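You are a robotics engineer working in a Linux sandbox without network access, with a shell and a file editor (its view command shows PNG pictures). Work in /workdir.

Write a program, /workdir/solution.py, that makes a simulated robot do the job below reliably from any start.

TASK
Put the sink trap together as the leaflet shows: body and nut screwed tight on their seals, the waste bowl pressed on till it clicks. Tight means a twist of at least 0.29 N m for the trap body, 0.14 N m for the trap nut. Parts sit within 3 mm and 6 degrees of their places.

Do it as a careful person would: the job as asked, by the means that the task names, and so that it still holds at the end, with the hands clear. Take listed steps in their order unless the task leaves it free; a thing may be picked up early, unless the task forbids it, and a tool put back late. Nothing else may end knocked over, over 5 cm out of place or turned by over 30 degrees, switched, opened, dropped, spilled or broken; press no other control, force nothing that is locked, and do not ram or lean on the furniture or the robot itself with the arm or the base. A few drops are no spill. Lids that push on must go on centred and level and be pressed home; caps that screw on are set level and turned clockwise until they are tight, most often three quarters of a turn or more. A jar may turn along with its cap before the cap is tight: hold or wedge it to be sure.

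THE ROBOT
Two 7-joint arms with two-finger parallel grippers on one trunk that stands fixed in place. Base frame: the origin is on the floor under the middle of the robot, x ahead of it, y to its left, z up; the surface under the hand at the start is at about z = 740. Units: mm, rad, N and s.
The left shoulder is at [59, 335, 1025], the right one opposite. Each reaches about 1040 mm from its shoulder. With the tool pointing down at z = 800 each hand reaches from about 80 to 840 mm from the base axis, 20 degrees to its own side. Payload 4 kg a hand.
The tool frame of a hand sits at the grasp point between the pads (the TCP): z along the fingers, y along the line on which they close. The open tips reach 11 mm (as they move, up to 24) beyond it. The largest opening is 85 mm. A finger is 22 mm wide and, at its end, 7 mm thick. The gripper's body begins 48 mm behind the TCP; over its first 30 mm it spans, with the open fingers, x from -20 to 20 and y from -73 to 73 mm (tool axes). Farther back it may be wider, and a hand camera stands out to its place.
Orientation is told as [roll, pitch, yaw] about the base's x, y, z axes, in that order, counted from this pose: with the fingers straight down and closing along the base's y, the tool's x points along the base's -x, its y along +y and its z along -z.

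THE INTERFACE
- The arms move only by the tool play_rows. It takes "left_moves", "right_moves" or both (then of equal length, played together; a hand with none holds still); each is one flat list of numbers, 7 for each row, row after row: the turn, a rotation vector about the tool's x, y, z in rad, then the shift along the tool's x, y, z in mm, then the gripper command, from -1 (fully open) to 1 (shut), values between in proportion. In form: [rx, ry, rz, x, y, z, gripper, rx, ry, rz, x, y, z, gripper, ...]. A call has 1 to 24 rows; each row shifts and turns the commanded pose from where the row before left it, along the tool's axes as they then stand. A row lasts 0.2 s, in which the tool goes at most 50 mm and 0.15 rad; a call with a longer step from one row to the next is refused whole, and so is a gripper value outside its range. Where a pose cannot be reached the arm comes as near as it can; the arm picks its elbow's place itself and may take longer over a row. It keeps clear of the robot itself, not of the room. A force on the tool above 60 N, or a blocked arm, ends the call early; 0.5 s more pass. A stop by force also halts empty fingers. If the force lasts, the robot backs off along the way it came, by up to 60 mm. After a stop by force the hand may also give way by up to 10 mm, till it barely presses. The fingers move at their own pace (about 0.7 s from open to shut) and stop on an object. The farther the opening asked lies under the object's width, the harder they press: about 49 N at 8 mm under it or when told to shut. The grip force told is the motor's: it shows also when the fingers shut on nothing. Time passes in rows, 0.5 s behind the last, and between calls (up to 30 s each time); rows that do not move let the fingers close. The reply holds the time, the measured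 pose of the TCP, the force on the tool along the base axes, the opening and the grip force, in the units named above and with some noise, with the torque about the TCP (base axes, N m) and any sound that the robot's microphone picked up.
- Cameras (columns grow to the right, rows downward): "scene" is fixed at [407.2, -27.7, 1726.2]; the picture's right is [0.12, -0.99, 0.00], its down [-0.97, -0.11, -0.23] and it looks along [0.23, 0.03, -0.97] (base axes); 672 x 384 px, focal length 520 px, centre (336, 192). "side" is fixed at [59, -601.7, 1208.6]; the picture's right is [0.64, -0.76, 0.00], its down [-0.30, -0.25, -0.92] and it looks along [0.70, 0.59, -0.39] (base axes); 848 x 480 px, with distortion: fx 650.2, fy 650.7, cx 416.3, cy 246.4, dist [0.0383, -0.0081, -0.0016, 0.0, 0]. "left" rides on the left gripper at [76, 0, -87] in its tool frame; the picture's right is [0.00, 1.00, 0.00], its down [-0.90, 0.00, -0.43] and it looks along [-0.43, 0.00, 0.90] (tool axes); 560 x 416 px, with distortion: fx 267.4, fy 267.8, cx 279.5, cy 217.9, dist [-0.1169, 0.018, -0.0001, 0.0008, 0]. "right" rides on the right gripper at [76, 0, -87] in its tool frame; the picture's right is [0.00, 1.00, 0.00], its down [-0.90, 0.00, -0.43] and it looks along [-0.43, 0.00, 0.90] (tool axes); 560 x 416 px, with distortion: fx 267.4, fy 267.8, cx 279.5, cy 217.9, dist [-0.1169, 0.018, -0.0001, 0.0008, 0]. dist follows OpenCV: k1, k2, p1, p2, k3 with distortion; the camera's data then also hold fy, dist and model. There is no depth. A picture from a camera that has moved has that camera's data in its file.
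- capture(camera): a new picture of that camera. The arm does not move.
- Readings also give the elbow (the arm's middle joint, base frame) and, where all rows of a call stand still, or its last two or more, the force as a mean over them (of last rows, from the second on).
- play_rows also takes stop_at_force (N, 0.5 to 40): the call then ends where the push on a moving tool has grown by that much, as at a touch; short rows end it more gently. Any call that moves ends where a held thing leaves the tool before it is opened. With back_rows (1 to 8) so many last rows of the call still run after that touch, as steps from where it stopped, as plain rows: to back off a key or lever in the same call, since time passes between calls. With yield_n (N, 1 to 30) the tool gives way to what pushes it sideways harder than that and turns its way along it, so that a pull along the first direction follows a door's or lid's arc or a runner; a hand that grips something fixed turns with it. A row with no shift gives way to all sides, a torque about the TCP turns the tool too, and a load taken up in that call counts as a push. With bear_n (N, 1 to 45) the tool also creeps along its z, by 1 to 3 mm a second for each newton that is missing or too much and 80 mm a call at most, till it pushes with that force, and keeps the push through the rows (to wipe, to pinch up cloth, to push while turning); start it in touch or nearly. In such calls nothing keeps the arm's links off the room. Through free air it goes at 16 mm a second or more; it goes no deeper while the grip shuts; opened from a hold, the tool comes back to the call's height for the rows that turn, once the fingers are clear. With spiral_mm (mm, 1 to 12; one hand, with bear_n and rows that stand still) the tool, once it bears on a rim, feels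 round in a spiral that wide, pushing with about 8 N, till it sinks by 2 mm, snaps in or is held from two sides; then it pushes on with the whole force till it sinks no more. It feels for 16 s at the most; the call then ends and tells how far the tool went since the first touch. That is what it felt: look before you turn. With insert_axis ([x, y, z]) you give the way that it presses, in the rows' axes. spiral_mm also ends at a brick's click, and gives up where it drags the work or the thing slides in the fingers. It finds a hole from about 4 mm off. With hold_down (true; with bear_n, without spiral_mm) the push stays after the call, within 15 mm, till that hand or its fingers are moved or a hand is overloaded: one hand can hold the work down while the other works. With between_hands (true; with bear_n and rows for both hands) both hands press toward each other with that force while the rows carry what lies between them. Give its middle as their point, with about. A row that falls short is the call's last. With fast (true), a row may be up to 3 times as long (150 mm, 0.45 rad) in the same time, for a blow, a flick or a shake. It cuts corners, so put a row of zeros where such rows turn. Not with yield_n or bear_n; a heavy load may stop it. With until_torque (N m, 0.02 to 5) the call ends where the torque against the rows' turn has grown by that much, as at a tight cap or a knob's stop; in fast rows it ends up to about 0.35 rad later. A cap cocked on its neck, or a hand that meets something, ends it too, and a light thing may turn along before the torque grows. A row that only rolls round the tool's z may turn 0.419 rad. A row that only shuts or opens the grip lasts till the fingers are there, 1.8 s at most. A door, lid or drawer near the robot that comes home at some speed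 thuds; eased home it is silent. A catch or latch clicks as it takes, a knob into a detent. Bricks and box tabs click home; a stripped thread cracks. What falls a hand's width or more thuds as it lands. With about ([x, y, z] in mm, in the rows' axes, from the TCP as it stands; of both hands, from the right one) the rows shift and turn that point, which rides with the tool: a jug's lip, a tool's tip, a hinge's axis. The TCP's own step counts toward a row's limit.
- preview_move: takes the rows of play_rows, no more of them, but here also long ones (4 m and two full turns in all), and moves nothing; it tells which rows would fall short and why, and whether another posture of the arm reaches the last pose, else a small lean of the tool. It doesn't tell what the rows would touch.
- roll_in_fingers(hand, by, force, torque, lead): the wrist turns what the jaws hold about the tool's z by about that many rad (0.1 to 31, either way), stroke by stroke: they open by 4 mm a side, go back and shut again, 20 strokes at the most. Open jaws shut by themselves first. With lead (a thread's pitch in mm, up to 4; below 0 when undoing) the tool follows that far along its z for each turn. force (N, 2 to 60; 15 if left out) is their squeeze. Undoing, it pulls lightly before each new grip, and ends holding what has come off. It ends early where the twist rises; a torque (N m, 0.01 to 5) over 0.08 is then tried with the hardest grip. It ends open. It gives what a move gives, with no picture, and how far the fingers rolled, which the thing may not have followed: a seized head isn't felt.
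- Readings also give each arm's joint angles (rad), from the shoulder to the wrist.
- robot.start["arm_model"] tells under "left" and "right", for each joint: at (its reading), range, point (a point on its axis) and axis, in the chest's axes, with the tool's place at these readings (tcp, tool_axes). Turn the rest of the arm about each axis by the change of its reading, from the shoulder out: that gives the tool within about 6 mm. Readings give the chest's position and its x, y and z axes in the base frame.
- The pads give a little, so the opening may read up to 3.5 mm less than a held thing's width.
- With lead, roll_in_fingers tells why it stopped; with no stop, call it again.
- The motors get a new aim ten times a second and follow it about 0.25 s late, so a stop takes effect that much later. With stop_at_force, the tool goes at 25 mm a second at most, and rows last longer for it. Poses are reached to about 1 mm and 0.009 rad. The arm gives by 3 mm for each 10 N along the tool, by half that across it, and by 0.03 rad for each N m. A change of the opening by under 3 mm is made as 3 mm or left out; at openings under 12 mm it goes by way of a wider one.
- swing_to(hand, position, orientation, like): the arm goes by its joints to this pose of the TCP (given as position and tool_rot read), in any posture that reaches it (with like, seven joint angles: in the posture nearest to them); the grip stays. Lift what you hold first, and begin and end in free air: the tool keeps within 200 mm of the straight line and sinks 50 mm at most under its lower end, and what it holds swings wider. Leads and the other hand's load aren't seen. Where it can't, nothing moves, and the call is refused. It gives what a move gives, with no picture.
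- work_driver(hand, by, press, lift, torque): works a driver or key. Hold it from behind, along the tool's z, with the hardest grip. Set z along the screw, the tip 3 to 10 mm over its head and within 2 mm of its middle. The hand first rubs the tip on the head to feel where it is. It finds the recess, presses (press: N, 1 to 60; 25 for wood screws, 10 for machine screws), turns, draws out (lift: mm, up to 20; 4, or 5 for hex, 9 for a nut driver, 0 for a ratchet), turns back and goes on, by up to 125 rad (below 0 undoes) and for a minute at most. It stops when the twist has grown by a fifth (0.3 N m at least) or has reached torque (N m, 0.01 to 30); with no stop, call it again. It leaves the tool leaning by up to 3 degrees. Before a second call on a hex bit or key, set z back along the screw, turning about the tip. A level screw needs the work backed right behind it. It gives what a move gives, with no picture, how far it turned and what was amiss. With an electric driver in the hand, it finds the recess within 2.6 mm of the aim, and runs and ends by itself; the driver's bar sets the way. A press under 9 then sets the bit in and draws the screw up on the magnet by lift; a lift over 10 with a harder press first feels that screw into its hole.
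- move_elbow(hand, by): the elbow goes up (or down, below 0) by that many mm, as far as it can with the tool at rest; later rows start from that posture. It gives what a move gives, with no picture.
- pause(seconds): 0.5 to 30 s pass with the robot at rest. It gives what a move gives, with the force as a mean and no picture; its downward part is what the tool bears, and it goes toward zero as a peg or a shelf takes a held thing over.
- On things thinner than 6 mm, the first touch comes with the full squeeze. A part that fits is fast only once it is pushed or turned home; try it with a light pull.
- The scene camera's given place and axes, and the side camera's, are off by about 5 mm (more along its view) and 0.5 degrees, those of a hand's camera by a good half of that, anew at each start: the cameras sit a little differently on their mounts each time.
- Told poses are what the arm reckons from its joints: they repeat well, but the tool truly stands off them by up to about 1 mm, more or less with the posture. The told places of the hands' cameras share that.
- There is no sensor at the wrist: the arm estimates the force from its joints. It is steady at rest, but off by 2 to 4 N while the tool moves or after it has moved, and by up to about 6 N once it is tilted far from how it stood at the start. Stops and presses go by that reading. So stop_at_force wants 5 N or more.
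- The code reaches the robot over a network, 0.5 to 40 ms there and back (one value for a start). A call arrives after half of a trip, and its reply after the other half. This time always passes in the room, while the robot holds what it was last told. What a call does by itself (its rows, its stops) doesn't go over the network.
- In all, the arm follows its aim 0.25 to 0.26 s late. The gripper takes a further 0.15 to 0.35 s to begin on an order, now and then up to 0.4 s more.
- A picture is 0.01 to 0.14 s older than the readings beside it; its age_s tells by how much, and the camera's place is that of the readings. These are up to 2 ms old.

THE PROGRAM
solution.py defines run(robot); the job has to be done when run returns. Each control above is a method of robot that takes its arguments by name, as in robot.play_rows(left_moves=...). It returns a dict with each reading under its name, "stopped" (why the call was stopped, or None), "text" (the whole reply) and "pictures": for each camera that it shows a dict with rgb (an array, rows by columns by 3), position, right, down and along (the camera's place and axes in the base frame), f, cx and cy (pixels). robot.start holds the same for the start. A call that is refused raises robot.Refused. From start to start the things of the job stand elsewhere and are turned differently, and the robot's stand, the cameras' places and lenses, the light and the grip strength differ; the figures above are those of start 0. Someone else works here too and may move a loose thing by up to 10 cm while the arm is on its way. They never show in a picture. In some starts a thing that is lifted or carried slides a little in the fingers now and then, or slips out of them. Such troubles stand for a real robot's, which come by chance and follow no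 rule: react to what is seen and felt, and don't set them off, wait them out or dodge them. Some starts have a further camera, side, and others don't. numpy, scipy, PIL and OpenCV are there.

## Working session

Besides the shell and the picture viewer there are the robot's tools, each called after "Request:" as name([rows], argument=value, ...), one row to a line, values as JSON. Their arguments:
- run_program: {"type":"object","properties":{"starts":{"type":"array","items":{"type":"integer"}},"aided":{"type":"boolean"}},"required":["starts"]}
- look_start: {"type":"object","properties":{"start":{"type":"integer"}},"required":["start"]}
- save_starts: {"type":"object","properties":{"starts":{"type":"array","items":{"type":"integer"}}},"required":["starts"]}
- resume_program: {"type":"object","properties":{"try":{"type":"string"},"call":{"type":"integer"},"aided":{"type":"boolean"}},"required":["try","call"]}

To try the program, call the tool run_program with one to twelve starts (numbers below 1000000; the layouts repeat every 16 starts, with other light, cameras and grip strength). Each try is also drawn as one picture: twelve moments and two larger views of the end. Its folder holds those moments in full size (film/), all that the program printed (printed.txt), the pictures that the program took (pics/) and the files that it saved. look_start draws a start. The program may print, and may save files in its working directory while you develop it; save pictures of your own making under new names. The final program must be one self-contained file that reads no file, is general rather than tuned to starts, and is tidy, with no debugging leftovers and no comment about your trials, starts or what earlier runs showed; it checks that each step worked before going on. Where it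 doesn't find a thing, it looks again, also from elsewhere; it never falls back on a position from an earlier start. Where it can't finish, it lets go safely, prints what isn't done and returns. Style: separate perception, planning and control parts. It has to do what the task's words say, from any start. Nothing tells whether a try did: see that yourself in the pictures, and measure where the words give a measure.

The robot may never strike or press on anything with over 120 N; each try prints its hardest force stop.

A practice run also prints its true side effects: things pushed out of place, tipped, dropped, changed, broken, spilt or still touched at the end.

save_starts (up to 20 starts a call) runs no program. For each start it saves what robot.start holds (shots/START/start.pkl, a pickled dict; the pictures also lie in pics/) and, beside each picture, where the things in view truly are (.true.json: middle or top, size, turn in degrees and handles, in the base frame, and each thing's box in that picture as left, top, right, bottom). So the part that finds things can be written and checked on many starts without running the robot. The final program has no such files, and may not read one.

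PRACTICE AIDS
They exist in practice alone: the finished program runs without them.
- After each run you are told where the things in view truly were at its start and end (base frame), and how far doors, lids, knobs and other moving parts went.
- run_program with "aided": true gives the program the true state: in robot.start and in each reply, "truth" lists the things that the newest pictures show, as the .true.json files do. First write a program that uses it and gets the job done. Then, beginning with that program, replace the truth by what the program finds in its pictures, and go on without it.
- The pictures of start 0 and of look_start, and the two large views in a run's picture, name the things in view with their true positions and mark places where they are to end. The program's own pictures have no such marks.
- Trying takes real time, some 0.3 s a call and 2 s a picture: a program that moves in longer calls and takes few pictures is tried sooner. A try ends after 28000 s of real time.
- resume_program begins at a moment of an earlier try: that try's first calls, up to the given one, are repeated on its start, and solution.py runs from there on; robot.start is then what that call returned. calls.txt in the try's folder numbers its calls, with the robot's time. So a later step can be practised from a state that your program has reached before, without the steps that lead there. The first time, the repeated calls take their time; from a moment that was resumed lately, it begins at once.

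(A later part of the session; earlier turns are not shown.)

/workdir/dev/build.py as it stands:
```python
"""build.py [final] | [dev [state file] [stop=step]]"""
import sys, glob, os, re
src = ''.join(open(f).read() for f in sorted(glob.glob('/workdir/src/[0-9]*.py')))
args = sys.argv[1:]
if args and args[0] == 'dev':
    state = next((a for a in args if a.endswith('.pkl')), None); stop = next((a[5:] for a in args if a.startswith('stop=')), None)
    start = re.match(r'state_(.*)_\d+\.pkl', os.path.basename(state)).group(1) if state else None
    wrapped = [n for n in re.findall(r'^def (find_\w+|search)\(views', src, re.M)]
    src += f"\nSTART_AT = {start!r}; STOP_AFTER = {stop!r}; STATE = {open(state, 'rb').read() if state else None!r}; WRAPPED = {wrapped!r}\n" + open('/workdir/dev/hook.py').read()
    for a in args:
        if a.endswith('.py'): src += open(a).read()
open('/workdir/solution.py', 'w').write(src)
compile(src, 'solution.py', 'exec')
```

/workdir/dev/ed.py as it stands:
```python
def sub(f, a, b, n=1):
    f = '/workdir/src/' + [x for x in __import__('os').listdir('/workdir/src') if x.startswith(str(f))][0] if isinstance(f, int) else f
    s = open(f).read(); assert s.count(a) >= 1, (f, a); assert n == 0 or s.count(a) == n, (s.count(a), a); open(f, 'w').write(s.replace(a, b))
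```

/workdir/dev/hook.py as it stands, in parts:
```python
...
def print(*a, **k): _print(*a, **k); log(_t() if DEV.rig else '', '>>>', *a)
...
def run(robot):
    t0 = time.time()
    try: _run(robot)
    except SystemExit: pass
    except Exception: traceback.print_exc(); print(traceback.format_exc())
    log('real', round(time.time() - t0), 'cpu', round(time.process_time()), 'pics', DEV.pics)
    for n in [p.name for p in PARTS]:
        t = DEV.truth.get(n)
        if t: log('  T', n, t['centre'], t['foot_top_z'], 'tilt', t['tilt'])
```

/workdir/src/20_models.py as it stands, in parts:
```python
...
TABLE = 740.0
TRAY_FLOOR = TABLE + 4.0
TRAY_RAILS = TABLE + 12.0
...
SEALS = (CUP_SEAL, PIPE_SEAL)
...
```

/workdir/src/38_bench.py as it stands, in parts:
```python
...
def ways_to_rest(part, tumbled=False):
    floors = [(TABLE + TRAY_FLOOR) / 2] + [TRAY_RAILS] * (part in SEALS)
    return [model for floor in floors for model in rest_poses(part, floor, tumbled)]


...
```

Request:
run_program(starts=[6,8,11,3], aided=true)

```text
start 6: the program ran to its end; ended at 171 s after 97 calls; force stops 0; side effects: none; picture: runs/040_start6/film.png
truly, at the start (base frame, mm): trap cup middle [566.0, -140.0, 767.0], turned -15.0 degrees; cup seal middle [618.0, 75.0, 754.0], turned -78.0 degrees; dip pipe middle [719.0, 83.0, 794.0], turned -78.0 degrees; pipe seal middle [597.0, 169.0, 755.0], turned -78.0 degrees; waste strainer middle [687.0, -304.0, 752.0], turned -81.0 degrees; waste stopper middle [607.0, -412.0, 760.0], turned -81.0 degrees; trap body middle [690.0, 173.0, 781.0], turned -78.0 degrees; trap nut middle [592.0, -317.0, 755.0], turned -81.0 degrees; waste bowl middle [701.0, -395.0, 765.0], turned -81.0 degrees; parts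 tray middle [647.0, -357.0, 746.0], turned -81.0 degrees; parts tray middle [654.0, 132.0, 746.0], turned -78.0 degrees; leaflet middle [911.0, -158.0, 873.0], turned -87.0 degrees
truly, at the end (base frame, mm): trap cup middle [415.0, -2.0, 767.0], turned -14.0 degrees; cup seal middle [416.0, -3.0, 779.0], turned -78.0 degrees; dip pipe middle [719.0, 83.0, 794.0], turned -78.0 degrees; pipe seal middle [597.0, 169.0, 755.0], turned -78.0 degrees; waste strainer middle [687.0, -304.0, 752.0], turned -81.0 degrees; waste stopper middle [607.0, -412.0, 760.0], turned -81.0 degrees; trap body middle [690.0, 173.0, 781.0], turned -78.0 degrees; trap nut middle [592.0, -317.0, 755.0], turned -81.0 degrees; waste bowl middle [701.0, -395.0, 765.0], turned -81.0 degrees; parts tray middle [654.0, 132.0, 746.0], turned -78.0 degrees; parts tray middle [647.0, -357.0, 746.0], turned -81.0 degrees; leaflet middle [911.0, -158.0, 873.0], turned -87.0 degrees
Traceback (most recent call last):
  File "solution.py", line 2163, in run
    try: _run(robot)
         ~~~~^^^^^^^
  File "solution.py", line 2063, in run
    trouble = job.carry_out(step)
  File "solution.py", line 2047, in carry_out
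    step()
    ~~~~^^
  File "solution.py", line 2153, in f
    try: s()
         ~^^
  File "solution.py", line 1894, in fit_body
    self.set_on_trap(arm, BODY, SEAT[BODY] + 9)
    ~~~~~~~~~~~~~~~~^^^^^^^^^^^^^^^^^^^^^^^^^^^
  File "solution.py", line 1686, in set_on_trap
    self.pick(arm, part)
    ~~~~~~~~~^^^^^^^^^^^
  File "solution.py", line 1541, in pick
    arm = worker if riding else self.find(worker, part)
                                ~~~~~~~~~^^^^^^^^^^^^^^
  File "solution.py", line 1520, in find
    if bench.locate(self.look_down_on(arm, bench.loose[part].middle), part, reach=20):
       ~~~~~~~~~~~~^^^^^^^^^^^^^^^^^^^^^^^^^^^^^^^^^^^^^^^^^^^^^^^^^^^^^^^^^^^^^^^^^^
  File "solution.py", line 922, in locate
    floors = [TABLE, TRAY_FLOOR] + [TRAY_RAILS] * (part in SEALS or known.bottom > TRAY_RAILS - 2)
                                   ~~~~~~~~~~~~~^~~~~~~~~~~~~~~~~~~~~~~~~~~~~~~~~~~~~~~~~~~~~~~~~~
TypeError: can't multiply sequence by non-int of type 'numpy.bool'
Traceback (most recent call last):
  File "solution.py", line 2163, in run
    try: _run(robot)
         ~~~~^^^^^^^
  File "solution.py", line 2063, in run
    trouble = job.carry_out(step)
  File "solution.py", line 2047, in carry_out
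    step()
    ~~~~^^
  File "solution.py", line 2153, in f
    try: s()
         ~^^
  File "solution.py", line 1894, in fit_body
    self.set_on_trap(arm, BODY, SEAT[BODY] + 9)
    ~~~~~~~~~~~~~~~~^^^^^^^^^^^^^^^^^^^^^^^^^^^
  File "solution.py", line 1686, in set_on_trap
    self.pick(arm, part)
    ~~~~~~~~~^^^^^^^^^^^
  File "solution.py", line 1541, in pick
    arm = worker if riding else self.find(worker, part)
                                ~~~~~~~~~^^^^^^^^^^^^^^
  File "solution.py", line 1520, in find
    if bench.locate(self.look_down_on(arm, bench.loose[part].middle), part, reach=20):
       ~~~~~~~~~~~~^^^^^^^^^^^^^^^^^^^^^^^^^^^^^^^^^^^^^^^^^^^^^^^^^^^^^^^^^^^^^^^^^^
  File "solution.py", line 922, in locate
    floors = [TABLE, TRAY_FLOOR] + [TRAY_RAILS] * (part in SEALS or known.bottom > TRAY_RAILS - 2)
                                   ~~~~~~~~~~~~~^~~~~~~~~~~~~~~~~~~~~~~~~~~~~~~~~~~~~~~~~~~~~~~~~~
TypeError: can't multiply sequence by non-int of type 'numpy.bool'

start 8: the program ran to its end; ended at 154 s after 99 calls; force stops 0; side effects: none; picture: runs/040_start8/film.png
truly, at the start (base frame, mm): trap cup middle [632.0, -28.0, 767.0], turned -149.0 degrees; cup seal middle [571.0, 191.0, 754.0], turned -109.0 degrees; dip pipe middle [661.0, 145.0, 794.0], turned -109.0 degrees; pipe seal middle [602.0, 282.0, 755.0], turned -109.0 degrees; waste strainer middle [678.0, -195.0, 752.0], turned -85.0 degrees; waste stopper middle [590.0, -297.0, 760.0], turned -85.0 degrees; trap body middle [684.0, 237.0, 781.0], turned -109.0 degrees; trap nut middle [583.0, -201.0, 755.0], turned -85.0 degrees; waste bowl middle [686.0, -287.0, 765.0], turned -85.0 degrees; parts tray middle [632.0, 221.0, 746.0], turned -109.0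 degrees; parts tray middle [634.0, -245.0, 746.0], turned -85.0 degrees
truly, at the end (base frame, mm): trap cup middle [422.0, 1.0, 767.0], turned -148.0 degrees; cup seal middle [422.0, 1.0, 779.0], turned -109.0 degrees; dip pipe middle [661.0, 145.0, 794.0], turned -109.0 degrees; pipe seal middle [602.0, 282.0, 755.0], turned -109.0 degrees; waste strainer middle [678.0, -195.0, 752.0], turned -85.0 degrees; waste stopper middle [590.0, -297.0, 760.0], turned -85.0 degrees; trap body middle [684.0, 237.0, 781.0], turned -109.0 degrees; trap nut middle [583.0, -201.0, 755.0], turned -85.0 degrees; waste bowl middle [686.0, -287.0, 765.0], turned -85.0 degrees; parts tray middle [632.0, 221.0, 746.0], turned -109.0 degrees; parts tray middle [634.0, -245.0, 746.0], turned -85.0 degrees; leaflet middle [897.0, -43.0, 873.0], turned -96.0 degrees
Traceback (most recent call last):
  File "solution.py", line 2163, in run
    try: _run(robot)
         ~~~~^^^^^^^
  File "solution.py", line 2063, in run
    trouble = job.carry_out(step)
  File "solution.py", line 2047, in carry_out
    step()
    ~~~~^^
  File "solution.py", line 2153, in f
    try: s()
         ~^^
  File "solution.py", line 1894, in fit_body
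    self.set_on_trap(arm, BODY, SEAT[BODY] + 9)
    ~~~~~~~~~~~~~~~~^^^^^^^^^^^^^^^^^^^^^^^^^^^
  File "solution.py", line 1686, in set_on_trap
    self.pick(arm, part)
    ~~~~~~~~~^^^^^^^^^^^
  File "solution.py", line 1541, in pick
    arm = worker if riding else self.find(worker, part)
                                ~~~~~~~~~^^^^^^^^^^^^^^
  File "solution.py", line 1520, in find
    if bench.locate(self.look_down_on(arm, bench.loose[part].middle), part, reach=20):
       ~~~~~~~~~~~~^^^^^^^^^^^^^^^^^^^^^^^^^^^^^^^^^^^^^^^^^^^^^^^^^^^^^^^^^^^^^^^^^^
  File "solution.py", line 922, in locate
    floors = [TABLE, TRAY_FLOOR] + [TRAY_RAILS] * (part in SEALS or known.bottom > TRAY_RAILS - 2)
                                   ~~~~~~~~~~~~~^~~~~~~~~~~~~~~~~~~~~~~~~~~~~~~~~~~~~~~~~~~~~~~~~~
TypeError: can't multiply sequence by non-int of type 'numpy.bool'
Traceback (most recent call last):
  File "solution.py", line 2163, in run
    try: _run(robot)
         ~~~~^^^^^^^
  File "solution.py", line 2063, in run
    trouble = job.carry_out(step)
  File "solution.py", line 2047, in carry_out
    step()
    ~~~~^^
  File "solution.py", line 2153, in f
    try: s()
         ~^^
  File "solution.py", line 1894, in fit_body
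    self.set_on_trap(arm, BODY, SEAT[BODY] + 9)
    ~~~~~~~~~~~~~~~~^^^^^^^^^^^^^^^^^^^^^^^^^^^
  File "solution.py", line 1686, in set_on_trap
    self.pick(arm, part)
    ~~~~~~~~~^^^^^^^^^^^
  File "solution.py", line 1541, in pick
    arm = worker if riding else self.find(worker, part)
                                ~~~~~~~~~^^^^^^^^^^^^^^
  File "solution.py", line 1520, in find
    if bench.locate(self.look_down_on(arm, bench.loose[part].middle), part, reach=20):
       ~~~~~~~~~~~~^^^^^^^^^^^^^^^^^^^^^^^^^^^^^^^^^^^^^^^^^^^^^^^^^^^^^^^^^^^^^^^^^^
  File "solution.py", line 922, in locate
    floors = [TABLE, TRAY_FLOOR] + [TRAY_RAILS] * (part in SEALS or known.bottom > TRAY_RAILS - 2)
                                   ~~~~~~~~~~~~~^~~~~~~~~~~~~~~~~~~~~~~~~~~~~~~~~~~~~~~~~~~~~~~~~~
TypeError: can't multiply sequence by non-int of type 'numpy.bool'

start 11: the program ran to its end; ended at 156 s after 93 calls; force stops 0; side effects: none; picture: runs/040_start11/film.png
truly, at the start (base frame, mm): trap cup middle [652.0, 49.0, 767.0], turned -21.0 degrees; cup seal middle [647.0, 170.0, 754.0], turned -95.0 degrees; dip pipe middle [745.0, 147.0, 794.0], turned -95.0 degrees; pipe seal middle [655.0, 265.0, 755.0], turned -95.0 degrees; waste strainer middle [738.0, -168.0, 752.0], turned -84.0 degrees; waste stopper middle [651.0, -271.0, 760.0], turned -84.0 degrees; trap body middle [746.0, 242.0, 781.0], turned -95.0 degrees; trap nut middle [642.0, -175.0, 755.0], turned -84.0 degrees; waste bowl middle [747.0, -259.0, 765.0], turned -84.0 degrees; parts tray middle [699.0, 213.0, 746.0], turned -95.0 degrees
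truly, at the end (base frame, mm): trap cup middle [424.0, -1.0, 767.0], turned -21.0 degrees; cup seal middle [423.0, 0.0, 779.0], turned -95.0 degrees; dip pipe middle [745.0, 147.0, 794.0], turned -95.0 degrees; pipe seal middle [655.0, 265.0, 755.0], turned -95.0 degrees; waste strainer middle [738.0, -168.0, 752.0], turned -84.0 degrees; waste stopper middle [651.0, -271.0, 760.0], turned -84.0 degrees; trap body middle [746.0, 242.0, 781.0], turned -95.0 degrees; trap nut middle [642.0, -175.0, 755.0], turned -84.0 degrees; waste bowl middle [747.0, -259.0, 765.0], turned -84.0 degrees; parts tray middle [699.0, 213.0, 746.0], turned -95.0 degrees; parts tray middle [694.0, -218.0, 746.0], turned -84.0 degrees; leaflet middle [952.0, -12.0, 873.0], turned -83.0 degrees
Traceback (most recent call last):
  File "solution.py", line 2163, in run
    try: _run(robot)
         ~~~~^^^^^^^
  File "solution.py", line 2063, in run
    trouble = job.carry_out(step)
  File "solution.py", line 2047, in carry_out
    step()
    ~~~~^^
  File "solution.py", line 2153, in f
    try: s()
         ~^^
  File "solution.py", line 1894, in fit_body
    self.set_on_trap(arm, BODY, SEAT[BODY] + 9)
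    ~~~~~~~~~~~~~~~~^^^^^^^^^^^^^^^^^^^^^^^^^^^
  File "solution.py", line 1686, in set_on_trap
    self.pick(arm, part)
    ~~~~~~~~~^^^^^^^^^^^
  File "solution.py", line 1541, in pick
    arm = worker if riding else self.find(worker, part)
                                ~~~~~~~~~^^^^^^^^^^^^^^
  File "solution.py", line 1520, in find
    if bench.locate(self.look_down_on(arm, bench.loose[part].middle), part, reach=20):
       ~~~~~~~~~~~~^^^^^^^^^^^^^^^^^^^^^^^^^^^^^^^^^^^^^^^^^^^^^^^^^^^^^^^^^^^^^^^^^^
  File "solution.py", line 922, in locate
    floors = [TABLE, TRAY_FLOOR] + [TRAY_RAILS] * (part in SEALS or known.bottom > TRAY_RAILS - 2)
                                   ~~~~~~~~~~~~~^~~~~~~~~~~~~~~~~~~~~~~~~~~~~~~~~~~~~~~~~~~~~~~~~~
TypeError: can't multiply sequence by non-int of type 'numpy.bool'
Traceback (most recent call last):
  File "solution.py", line 2163, in run
    try: _run(robot)
         ~~~~^^^^^^^
  File "solution.py", line 2063, in run
    trouble = job.carry_out(step)
  File "solution.py", line 2047, in carry_out
    step()
    ~~~~^^
  File "solution.py", line 2153, in f
    try: s()
         ~^^
  File "solution.py", line 1894, in fit_body
    self.set_on_trap(arm, BODY, SEAT[BODY] + 9)
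    ~~~~~~~~~~~~~~~~^^^^^^^^^^^^^^^^^^^^^^^^^^^
  File "solution.py", line 1686, in set_on_trap
    self.pick(arm, part)
    ~~~~~~~~~^^^^^^^^^^^
  File "solution.py", line 1541, in pick
    arm = worker if riding else self.find(worker, part)
                                ~~~~~~~~~^^^^^^^^^^^^^^
  File "solution.py", line 1520, in find
    if bench.locate(self.look_down_on(arm, bench.loose[part].middle), part, reach=20):
       ~~~~~~~~~~~~^^^^^^^^^^^^^^^^^^^^^^^^^^^^^^^^^^^^^^^^^^^^^^^^^^^^^^^^^^^^^^^^^^
  File "solution.py", line 922, in locate
    floors = [TABLE, TRAY_FLOOR] + [TRAY_RAILS] * (part in SEALS or known.bottom > TRAY_RAILS - 2)
                                   ~~~~~~~~~~~~~^~~~~~~~~~~~~~~~~~~~~~~~~~~~~~~~~~~~~~~~~~~~~~~~~~
TypeError: can't multiply sequence by non-int of type 'numpy.bool'

start 3: the program ran to its end; ended at 165 s after 109 calls; force stops 0; side effects: none; picture: runs/040_start3/film.png
truly, at the start (base frame, mm): trap cup middle [625.0, 40.0, 767.0], turned 70.0 degrees; cup seal middle [587.0, 227.0, 754.0], turned -90.0 degrees; dip pipe middle [687.0, 213.0, 794.0], turned -90.0 degrees; pipe seal middle [587.0, 323.0, 755.0], turned -90.0 degrees; waste strainer middle [683.0, -129.0, 752.0], turned -90.0 degrees; waste stopper middle [587.0, -223.0, 760.0], turned -90.0 degrees; trap body middle [679.0, 308.0, 781.0], turned -90.0 degrees; trap nut middle [587.0, -127.0, 755.0], turned -90.0 degrees; waste bowl middle [683.0, -221.0, 765.0], turned -90.0 degrees; parts tray middle [635.0, -175.0, 746.0], turned -90.0 degrees; parts tray middle [635.0, 275.0, 746.0], turned -90.0 degrees; leaflet middle [889.0, -25.0, 873.0], turned -78.0 degrees
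truly, at the end (base frame, mm): trap cup middle [420.0, -1.0, 767.0], turned 70.0 degrees; cup seal middle [420.0, 0.0, 779.0], turned -73.0 degrees; dip pipe middle [687.0, 213.0, 794.0], turned -90.0 degrees; pipe seal middle [587.0, 323.0, 755.0], turned -90.0 degrees; waste strainer middle [683.0, -129.0, 752.0], turned -90.0 degrees; waste stopper middle [587.0, -223.0, 760.0], turned -90.0 degrees; trap body middle [679.0, 308.0, 781.0], turned -90.0 degrees; trap nut middle [587.0, -127.0, 755.0], turned -90.0 degrees; waste bowl middle [683.0, -221.0, 765.0], turned -90.0 degrees; parts tray middle [635.0, 275.0, 746.0], turned -90.0 degrees; parts tray middle [635.0, -175.0, 746.0], turned -90.0 degrees; drying peg middle [355.0, -261.0, 550.0], turned -90.0 degrees; parts tray middle [460.0, -285.0, 512.0], turned -90.0 degrees; measuring cap middle [368.0, -351.0, 515.0], turned -90.0 degrees; leaflet middle [889.0, -25.0, 873.0], turned -78.0 degrees
Traceback (most recent call last):
  File "solution.py", line 2163, in run
    try: _run(robot)
         ~~~~^^^^^^^
  File "solution.py", line 2063, in run
    trouble = job.carry_out(step)
  File "solution.py", line 2047, in carry_out
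    step()
    ~~~~^^
  File "solution.py", line 2153, in f
    try: s()
         ~^^
  File "solution.py", line 1894, in fit_body
    self.set_on_trap(arm, BODY, SEAT[BODY] + 9)
    ~~~~~~~~~~~~~~~~^^^^^^^^^^^^^^^^^^^^^^^^^^^
  File "solution.py", line 1686, in set_on_trap
    self.pick(arm, part)
    ~~~~~~~~~^^^^^^^^^^^
  File "solution.py", line 1541, in pick
    arm = worker if riding else self.find(worker, part)
                                ~~~~~~~~~^^^^^^^^^^^^^^
  File "solution.py", line 1520, in find
    if bench.locate(self.look_down_on(arm, bench.loose[part].middle), part, reach=20):
       ~~~~~~~~~~~~^^^^^^^^^^^^^^^^^^^^^^^^^^^^^^^^^^^^^^^^^^^^^^^^^^^^^^^^^^^^^^^^^^
  File "solution.py", line 922, in locate
    floors = [TABLE, TRAY_FLOOR] + [TRAY_RAILS] * (part in SEALS or known.bottom > TRAY_RAILS - 2)
                                   ~~~~~~~~~~~~~^~~~~~~~~~~~~~~~~~~~~~~~~~~~~~~~~~~~~~~~~~~~~~~~~~
TypeError: can't multiply sequence by non-int of type 'numpy.bool'
Traceback (most recent call last):
  File "solution.py", line 2163, in run
    try: _run(robot)
         ~~~~^^^^^^^
  File "solution.py", line 2063, in run
    trouble = job.carry_out(step)
  File "solution.py", line 2047, in carry_out
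    step()
    ~~~~^^
  File "solution.py", line 2153, in f
    try: s()
         ~^^
  File "solution.py", line 1894, in fit_body
    self.set_on_trap(arm, BODY, SEAT[BODY] + 9)
    ~~~~~~~~~~~~~~~~^^^^^^^^^^^^^^^^^^^^^^^^^^^
  File "solution.py", line 1686, in set_on_trap
    self.pick(arm, part)
    ~~~~~~~~~^^^^^^^^^^^
  File "solution.py", line 1541, in pick
    arm = worker if riding else self.find(worker, part)
                                ~~~~~~~~~^^^^^^^^^^^^^^
  File "solution.py", line 1520, in find
    if bench.locate(self.look_down_on(arm, bench.loose[part].middle), part, reach=20):
       ~~~~~~~~~~~~^^^^^^^^^^^^^^^^^^^^^^^^^^^^^^^^^^^^^^^^^^^^^^^^^^^^^^^^^^^^^^^^^^
  File "solution.py", line 922, in locate
    floors = [TABLE, TRAY_FLOOR] + [TRAY_RAILS] * (part in SEALS or known.bottom > TRAY_RAILS - 2)
                                   ~~~~~~~~~~~~~^~~~~~~~~~~~~~~~~~~~~~~~~~~~~~~~~~~~~~~~~~~~~~~~~~
TypeError: can't multiply sequence by non-int of type 'numpy.bool'
```

```bash
cd /workdir; python3 - <<'EOF'
exec(open('/workdir/dev/ed.py').read())
sub(38, '''            floors = [TABLE, TRAY_FLOOR] + [TRAY_RAILS] * (part in SEALS or known.bottom > TRAY_RAILS - 2)
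''', '''            on_rails = part in SEALS or known.bottom > TRAY_RAILS - 2
            floors = (TABLE, TRAY_FLOOR, TRAY_RAILS) if on_rails else (TABLE, TRAY_FLOOR)
''')
sub(38, '''    floors = [(TABLE + TRAY_FLOOR) / 2] + [TRAY_RAILS] * (part in SEALS)
''', '''    low = (TABLE + TRAY_FLOOR) / 2
    floors = (low, TRAY_RAILS) if part in SEALS else (low,)
''')
sub('/workdir/dev/hook.py', "    except Exception: traceback.print_exc(); print(traceback.format_exc())", "    except Exception: print(''.join(traceback.format_exc().splitlines(True)[-7:]))")
EOF
cut -c1-200 runs/040_start6/log.txt | head -70; python3 dev/build.py dev
```

```text
[  1    1.1] ===== get_ready
[  9   28.1]   search 007l,009r 1.7s: seal 0.84 [620.3  74.  751.7] tilt0.0 err[ 2.3 -1.   0.1] tt0
[  9   28.1]   search 007l,009r 1.7s: seal 0.79 [599.7 166.9 752.3] tilt0.0 err[ 2.7 -2.1  0.1] tt0
[  9   28.1]   search 007l,009r 2.3s: nut 0.73 [ 597.9 -312.9  738.7] tilt0.0 err[ 5.9  4.1 -5.4] tt0 || nut 0.48 [ 691.6 -300.4  741.5] tilt0.0 err[99.6 16.6 -2.6] tt0
[  9   28.1]   search 007l,009r 7.0s: body 0.69 [689.4 184.8 742.6] tilt0.0 sp-78 err[ 2.2 -1.4 -1.4] tt0 || body 0.34 [ 566.9 -139.3  742.1] tilt0.0 sp-75 err[-119.7 -325.4   -1.9] tt0
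[  9   28.1]   search 007l,009r 1.2s: cup 0.69 [ 569.3 -138.3  738.5] tilt0.0 err[ 3.3  1.7 -1.5] tt0 || cup 0.33 [ 674.7 -288.3  741.5] tilt0.0 err[ 108.7 -148.3    1.5] tt0
[  9   28.1]   search 007l,009r 0.7s: bowl 0.56 [ 706.2 -389.6  740.2] tilt0.0 err[ 5.2  5.4 -3.9] tt0 || bowl 0.19 [ 697.1 -359.   742. ] tilt0.0 err[-3.9 36.  -2.1] tt0
[  9   28.1]   search 007l,009r 1.2s: pipe 0.47 [719.5  80.2 741.6] tilt0.0 err[ 0.5 -2.8 -2.5] tt0 || pipe 0.36 [ 646.9 -271.5  742.5] tilt0.0 err[ -72.1 -354.5   -1.6] tt0
[  9   28.1]   search 007l,009r 1.2s: strainer 0.75 [ 691.1 -299.1  741.2] tilt0.0 err[ 4.1  4.9 -2.3] tt0 || strainer 0.36 [ 611.6 -406.9  742.9] tilt0.0 err[ -75.4 -102.9   -0.6] tt0
[  9   28.1]   search 007l,009r 1.2s: stopper 0.62 [ 611.9 -404.8  741.2] tilt0.0 err[ 4.9  7.2 -2.9] tt0 || stopper 0.34 [561.6 191.6 742.1] tilt0.0 err[-45.4 603.6  -2. ] tt0
[ 10   41.9] ===== set_out_cup
[ 13   46.8]   find_near 013r 0.1s: cup 0.73 [ 571.1 -136.9  735. ] tilt0.0 err[ 5.1  3.1 -5. ] tt0
[ 15   47.6]   find_near 015r 0.1s: cup 0.73 [ 570.8 -137.   735.6] tilt0.0 err[ 4.8  3.  -4.4] tt0
[ 19   52.2]   find_near 019r 0.1s: cup 0.67 [ 570.8 -137.3  735.3] tilt0.0 err[ 4.8  2.7 -4.7] tt0
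[ 31   69.8]   find_near 031r 0.1s: cup 0.73 [420.5   2.5 735.1] tilt0.0 err[ 4.5  3.5 -4.9] tt0
[ 40   86.2]   calibrate [-0.87, -2.31, -8.42] [-0.13, -0.16, -0.08] 0.69
[ 43   96.9]   find_near 043l 0.1s: cup 0.72 [417.9  -3.2 736.8] tilt0.0 err[ 1.9 -2.2 -3.2] tt0
[ 52  113.2]   calibrate [2.47, -1.79, -6.3] [-0.37, 0.01, -0.02] 0.68
[ 53  115.3] ===== fit_cup_seal
[ 58  127.3]   find_near 058l 0.0s: seal 0.89 [617.3  74.6 753.4] tilt0.0 err[-0.7 -0.4  1.8] tt0
[ 63  134.2]   find_near 063l 0.0s: seal 0.77 [617.3  74.7 753.1] tilt0.0 err[-0.7 -0.3  1.4] tt0
[ 71  143.7]   _and_load 070l,071r 0.2s: trap 0.68 [415.2  -0.9 740. ] tilt0.0 err[-0.8  0.1  0. ] tt0 || seal 0.75 [417.6  -3.8 808.1] tilt0.2 err[-0.4 -0.8 -0.6] tt0
[ 74  145.1]   _and_load 073l,074r 0.2s: trap 0.68 [415.4  -0.7 740. ] tilt0.0 err[-0.6  0.3 -0. ] tt0 || seal 0.73 [415.5  -0.5 798.3] tilt0.6 err[-0.4 -0.5 -0.3] tt0
[ 79  149.1]   and_rider 078l,079r 0.2s: trap 0.77 [415.3  -1.1 740. ] tilt0.0 err[-0.7 -0.1 -0. ] tt0 || seal 0.77 [415.4  -0.5 788.4] tilt5.1 err[-0.6 -0.7 -0.3] tt6
   ! [ 89  162.7] play l n3  [415.8, -0.8, 801.6] [-0.002, 0.0, -0.025] F[1.1, -2.0, 3.7] T0.04 g51.2 stopped in row 3 (left hand): the held thing left the tool; the commanded pose is now the measured
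[ 94  165.8]   and_rider 093l,094r 0.2s: trap 0.74 [414.8  -1.8 740. ] tilt0.0 err[-0.2  0.2 -0. ] tt0 || seal 0.59 [415.4  -2.6 775.3] tilt2.2 err[-0.7  0.4 -1.3] tt0
[ 95  167.1] ===== fit_body
[ 97  170.8]   find_near 097l 0.4s: body 0.66 [687.2 186.  744.1] tilt0.0 sp-77 err[ 0.1 -0.2  0.1] tt0
[ 97  170.8] >>> Traceback (most recent call last):
  File "solution.py", line 2163, in run
    try: _run(robot)
         ~~~~^^^^^^^
  File "solution.py", line 2063, in run
    trouble = job.carry_out(step)
  File "solution.py", line 2047, in carry_out
    step()
    ~~~~^^
  File "solution.py", line 2153, in f
    try: s()
         ~^^
  File "solution.py", line 1894, in fit_body
    self.set_on_trap(arm, BODY, SEAT[BODY] + 9)
    ~~~~~~~~~~~~~~~~^^^^^^^^^^^^^^^^^^^^^^^^^^^
  File "solution.py", line 1686, in set_on_trap
    self.pick(arm, part)
    ~~~~~~~~~^^^^^^^^^^^
  File "solution.py", line 1541, in pick
    arm = worker if riding else self.find(worker, part)
                                ~~~~~~~~~^^^^^^^^^^^^^^
  File "solution.py", line 1520, in find
    if bench.locate(self.look_down_on(arm, bench.loose[part].middle), part, reach=20):
       ~~~~~~~~~~~~^^^^^^^^^^^^^^^^^^^^^^^^^^^^^^^^^^^^^^^^^^^^^^^^^^^^^^^^^^^^^^^^^^
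  File "solution.py", line 922, in locate
    floors = [TABLE, TRAY_FLOOR] + [TRAY_RAILS] * (part in SEALS or known.bottom > TRAY_RAILS - 2)
                                   ~~~~~~~~~~~~~^~~~~~~~~~~~~~~~~~~~~~~~~~~~~~~~~~~~~~~~~~~~~~~~~~
TypeError: can't multiply sequence by non-int of type 'numpy.bool'

real 166 cpu 18 pics 26
  T trap cup [415.0, -2.0, 767.0] [740.0, 794.0] tilt 0
  T cup seal [416.0, -3.0, 779.0] [776.0, 781.0] tilt 0
  T trap body [690.0, 173.0, 781.0] [744.0, 818.0] tilt 0
  T dip pipe [719.0, 83.0, 794.0] [744.0, 844.0] tilt 0
  T pipe seal [597.0, 169.0, 755.0] [752.0, 758.0] tilt 0
  T trap nut [592.0, -317.0, 755.0] [744.0, 766.0] tilt 0
  T waste bowl [701.0, -395.0, 765.0] [744.0, 786.0] tilt 0
  T waste strainer [687.0, -304.0, 752.0] [744.0, 761.0] tilt 0
  T waste stopper [607.0, -412.0, 760.0] [744.0, 776.0] tilt 0
```

Request:
run_program(starts=[6,11], aided=true)

```text
start 6: the program ran to its end; ended at 166 s after 86 calls; force stops 0; side effects: none; picture: runs/041_start6/film.png
truly, at the start (base frame, mm): trap cup middle [566.0, -140.0, 767.0], turned -15.0 degrees; cup seal middle [618.0, 75.0, 754.0], turned -78.0 degrees; dip pipe middle [719.0, 83.0, 794.0], turned -78.0 degrees; pipe seal middle [597.0, 169.0, 755.0], turned -78.0 degrees; waste strainer middle [687.0, -304.0, 752.0], turned -81.0 degrees; waste stopper middle [607.0, -412.0, 760.0], turned -81.0 degrees; trap body middle [690.0, 173.0, 781.0], turned -78.0 degrees; trap nut middle [592.0, -317.0, 755.0], turned -81.0 degrees; waste bowl middle [701.0, -395.0, 765.0], turned -81.0 degrees; parts tray middle [647.0, -357.0, 746.0], turned -81.0 degrees; parts tray middle [654.0, 132.0, 746.0], turned -78.0 degrees; leaflet middle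 [911.0, -158.0, 873.0], turned -87.0 degrees
truly, at the end (base frame, mm): trap cup middle [420.0, -8.0, 767.0], turned -12.0 degrees; cup seal middle [618.0, 75.0, 754.0], turned -78.0 degrees; dip pipe middle [719.0, 83.0, 794.0], turned -78.0 degrees; pipe seal middle [597.0, 169.0, 755.0], turned -78.0 degrees; waste strainer middle [687.0, -304.0, 752.0], turned -81.0 degrees; waste stopper middle [607.0, -412.0, 760.0], turned -81.0 degrees; trap body middle [690.0, 173.0, 781.0], turned -78.0 degrees; trap nut middle [592.0, -317.0, 755.0], turned -81.0 degrees; waste bowl middle [701.0, -395.0, 765.0], turned -81.0 degrees; parts tray middle [654.0, 132.0, 746.0], turned -78.0 degrees; parts tray middle [647.0, -357.0, 746.0], turned -81.0 degrees
set out cup: the cup did not show clearly from all sides
solution.py:1046: RuntimeWarning: invalid value encountered in sqrt
  excess = np.linalg.norm(wrist[:2]) - np.sqrt(WRIST_RANGE[1] ** 2 - wrist[2] ** 2)
  File "solution.py", line 1140, in back_off
    self.play(self.line(self.aim, goal.advanced(-GIVE * push if push > 8 else 0.0), speed=20.0))
              ~~~~~~~~~^^^^^^^^^^^^^^^^^^^^^^^^^^^^^^^^^^^^^^^^^^^^^^^^^^^^^^^^^^^^^^^^^^^^^^^^
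  File "solution.py", line 1103, in line
    count = max(1, int(np.ceil(max(np.pi / 2 * count, np.sqrt(length / speed) * 3) if eased else count)))
                   ~~~^^^^^^^^^^^^^^^^^^^^^^^^^^^^^^^^^^^^^^^^^^^^^^^^^^^^^^^^^^^^^^^^^^^^^^^^^^^^^^^^^^
ValueError: cannot convert float NaN to integer

start 11: the program ran to its end; ended at 245 s after 140 calls; force stops 0; side effects: trap body is still touched; picture: runs/041_start11/film.png
truly, at the start (base frame, mm): trap cup middle [652.0, 49.0, 767.0], turned -21.0 degrees; cup seal middle [647.0, 170.0, 754.0], turned -95.0 degrees; dip pipe middle [745.0, 147.0, 794.0], turned -95.0 degrees; pipe seal middle [655.0, 265.0, 755.0], turned -95.0 degrees; waste strainer middle [738.0, -168.0, 752.0], turned -84.0 degrees; waste stopper middle [651.0, -271.0, 760.0], turned -84.0 degrees; trap body middle [746.0, 242.0, 781.0], turned -95.0 degrees; trap nut middle [642.0, -175.0, 755.0], turned -84.0 degrees; waste bowl middle [747.0, -259.0, 765.0], turned -84.0 degrees; parts tray middle [699.0, 213.0, 746.0], turned -95.0 degrees
truly, at the end (base frame, mm): trap cup middle [424.0, -1.0, 767.0], turned -21.0 degrees; cup seal middle [423.0, 0.0, 779.0], turned -95.0 degrees; dip pipe middle [745.0, 147.0, 794.0], turned -95.0 degrees; pipe seal middle [655.0, 265.0, 755.0], turned -95.0 degrees; waste strainer middle [738.0, -168.0, 752.0], turned -84.0 degrees; waste stopper middle [651.0, -271.0, 760.0], turned -84.0 degrees; trap body middle [426.0, -13.0, 835.0], turned -81.0 degrees; trap nut middle [642.0, -175.0, 755.0], turned -84.0 degrees; waste bowl middle [747.0, -259.0, 765.0], turned -84.0 degrees; parts tray middle [694.0, -218.0, 746.0], turned -84.0 degrees; parts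 tray middle [699.0, 213.0, 746.0], turned -95.0 degrees
fit body: the trap body is no longer where it was
  File "solution.py", line 48, in rotvec_of
    return Rotation.from_matrix(R).as_rotvec()
           ~~~~~~~~~~~~~~~~~~~~^^^
  File "scipy/spatial/transform/_rotation.pyx", line 1143, in scipy.spatial.transform._rotation.Rotation.from_matrix
ValueError: Non-positive determinant (left-handed or null coordinate frame) in rotation matrix 0: [[0. 0. 0.]
 [0. 0. 0.]
 [0. 0. 0.]].
```

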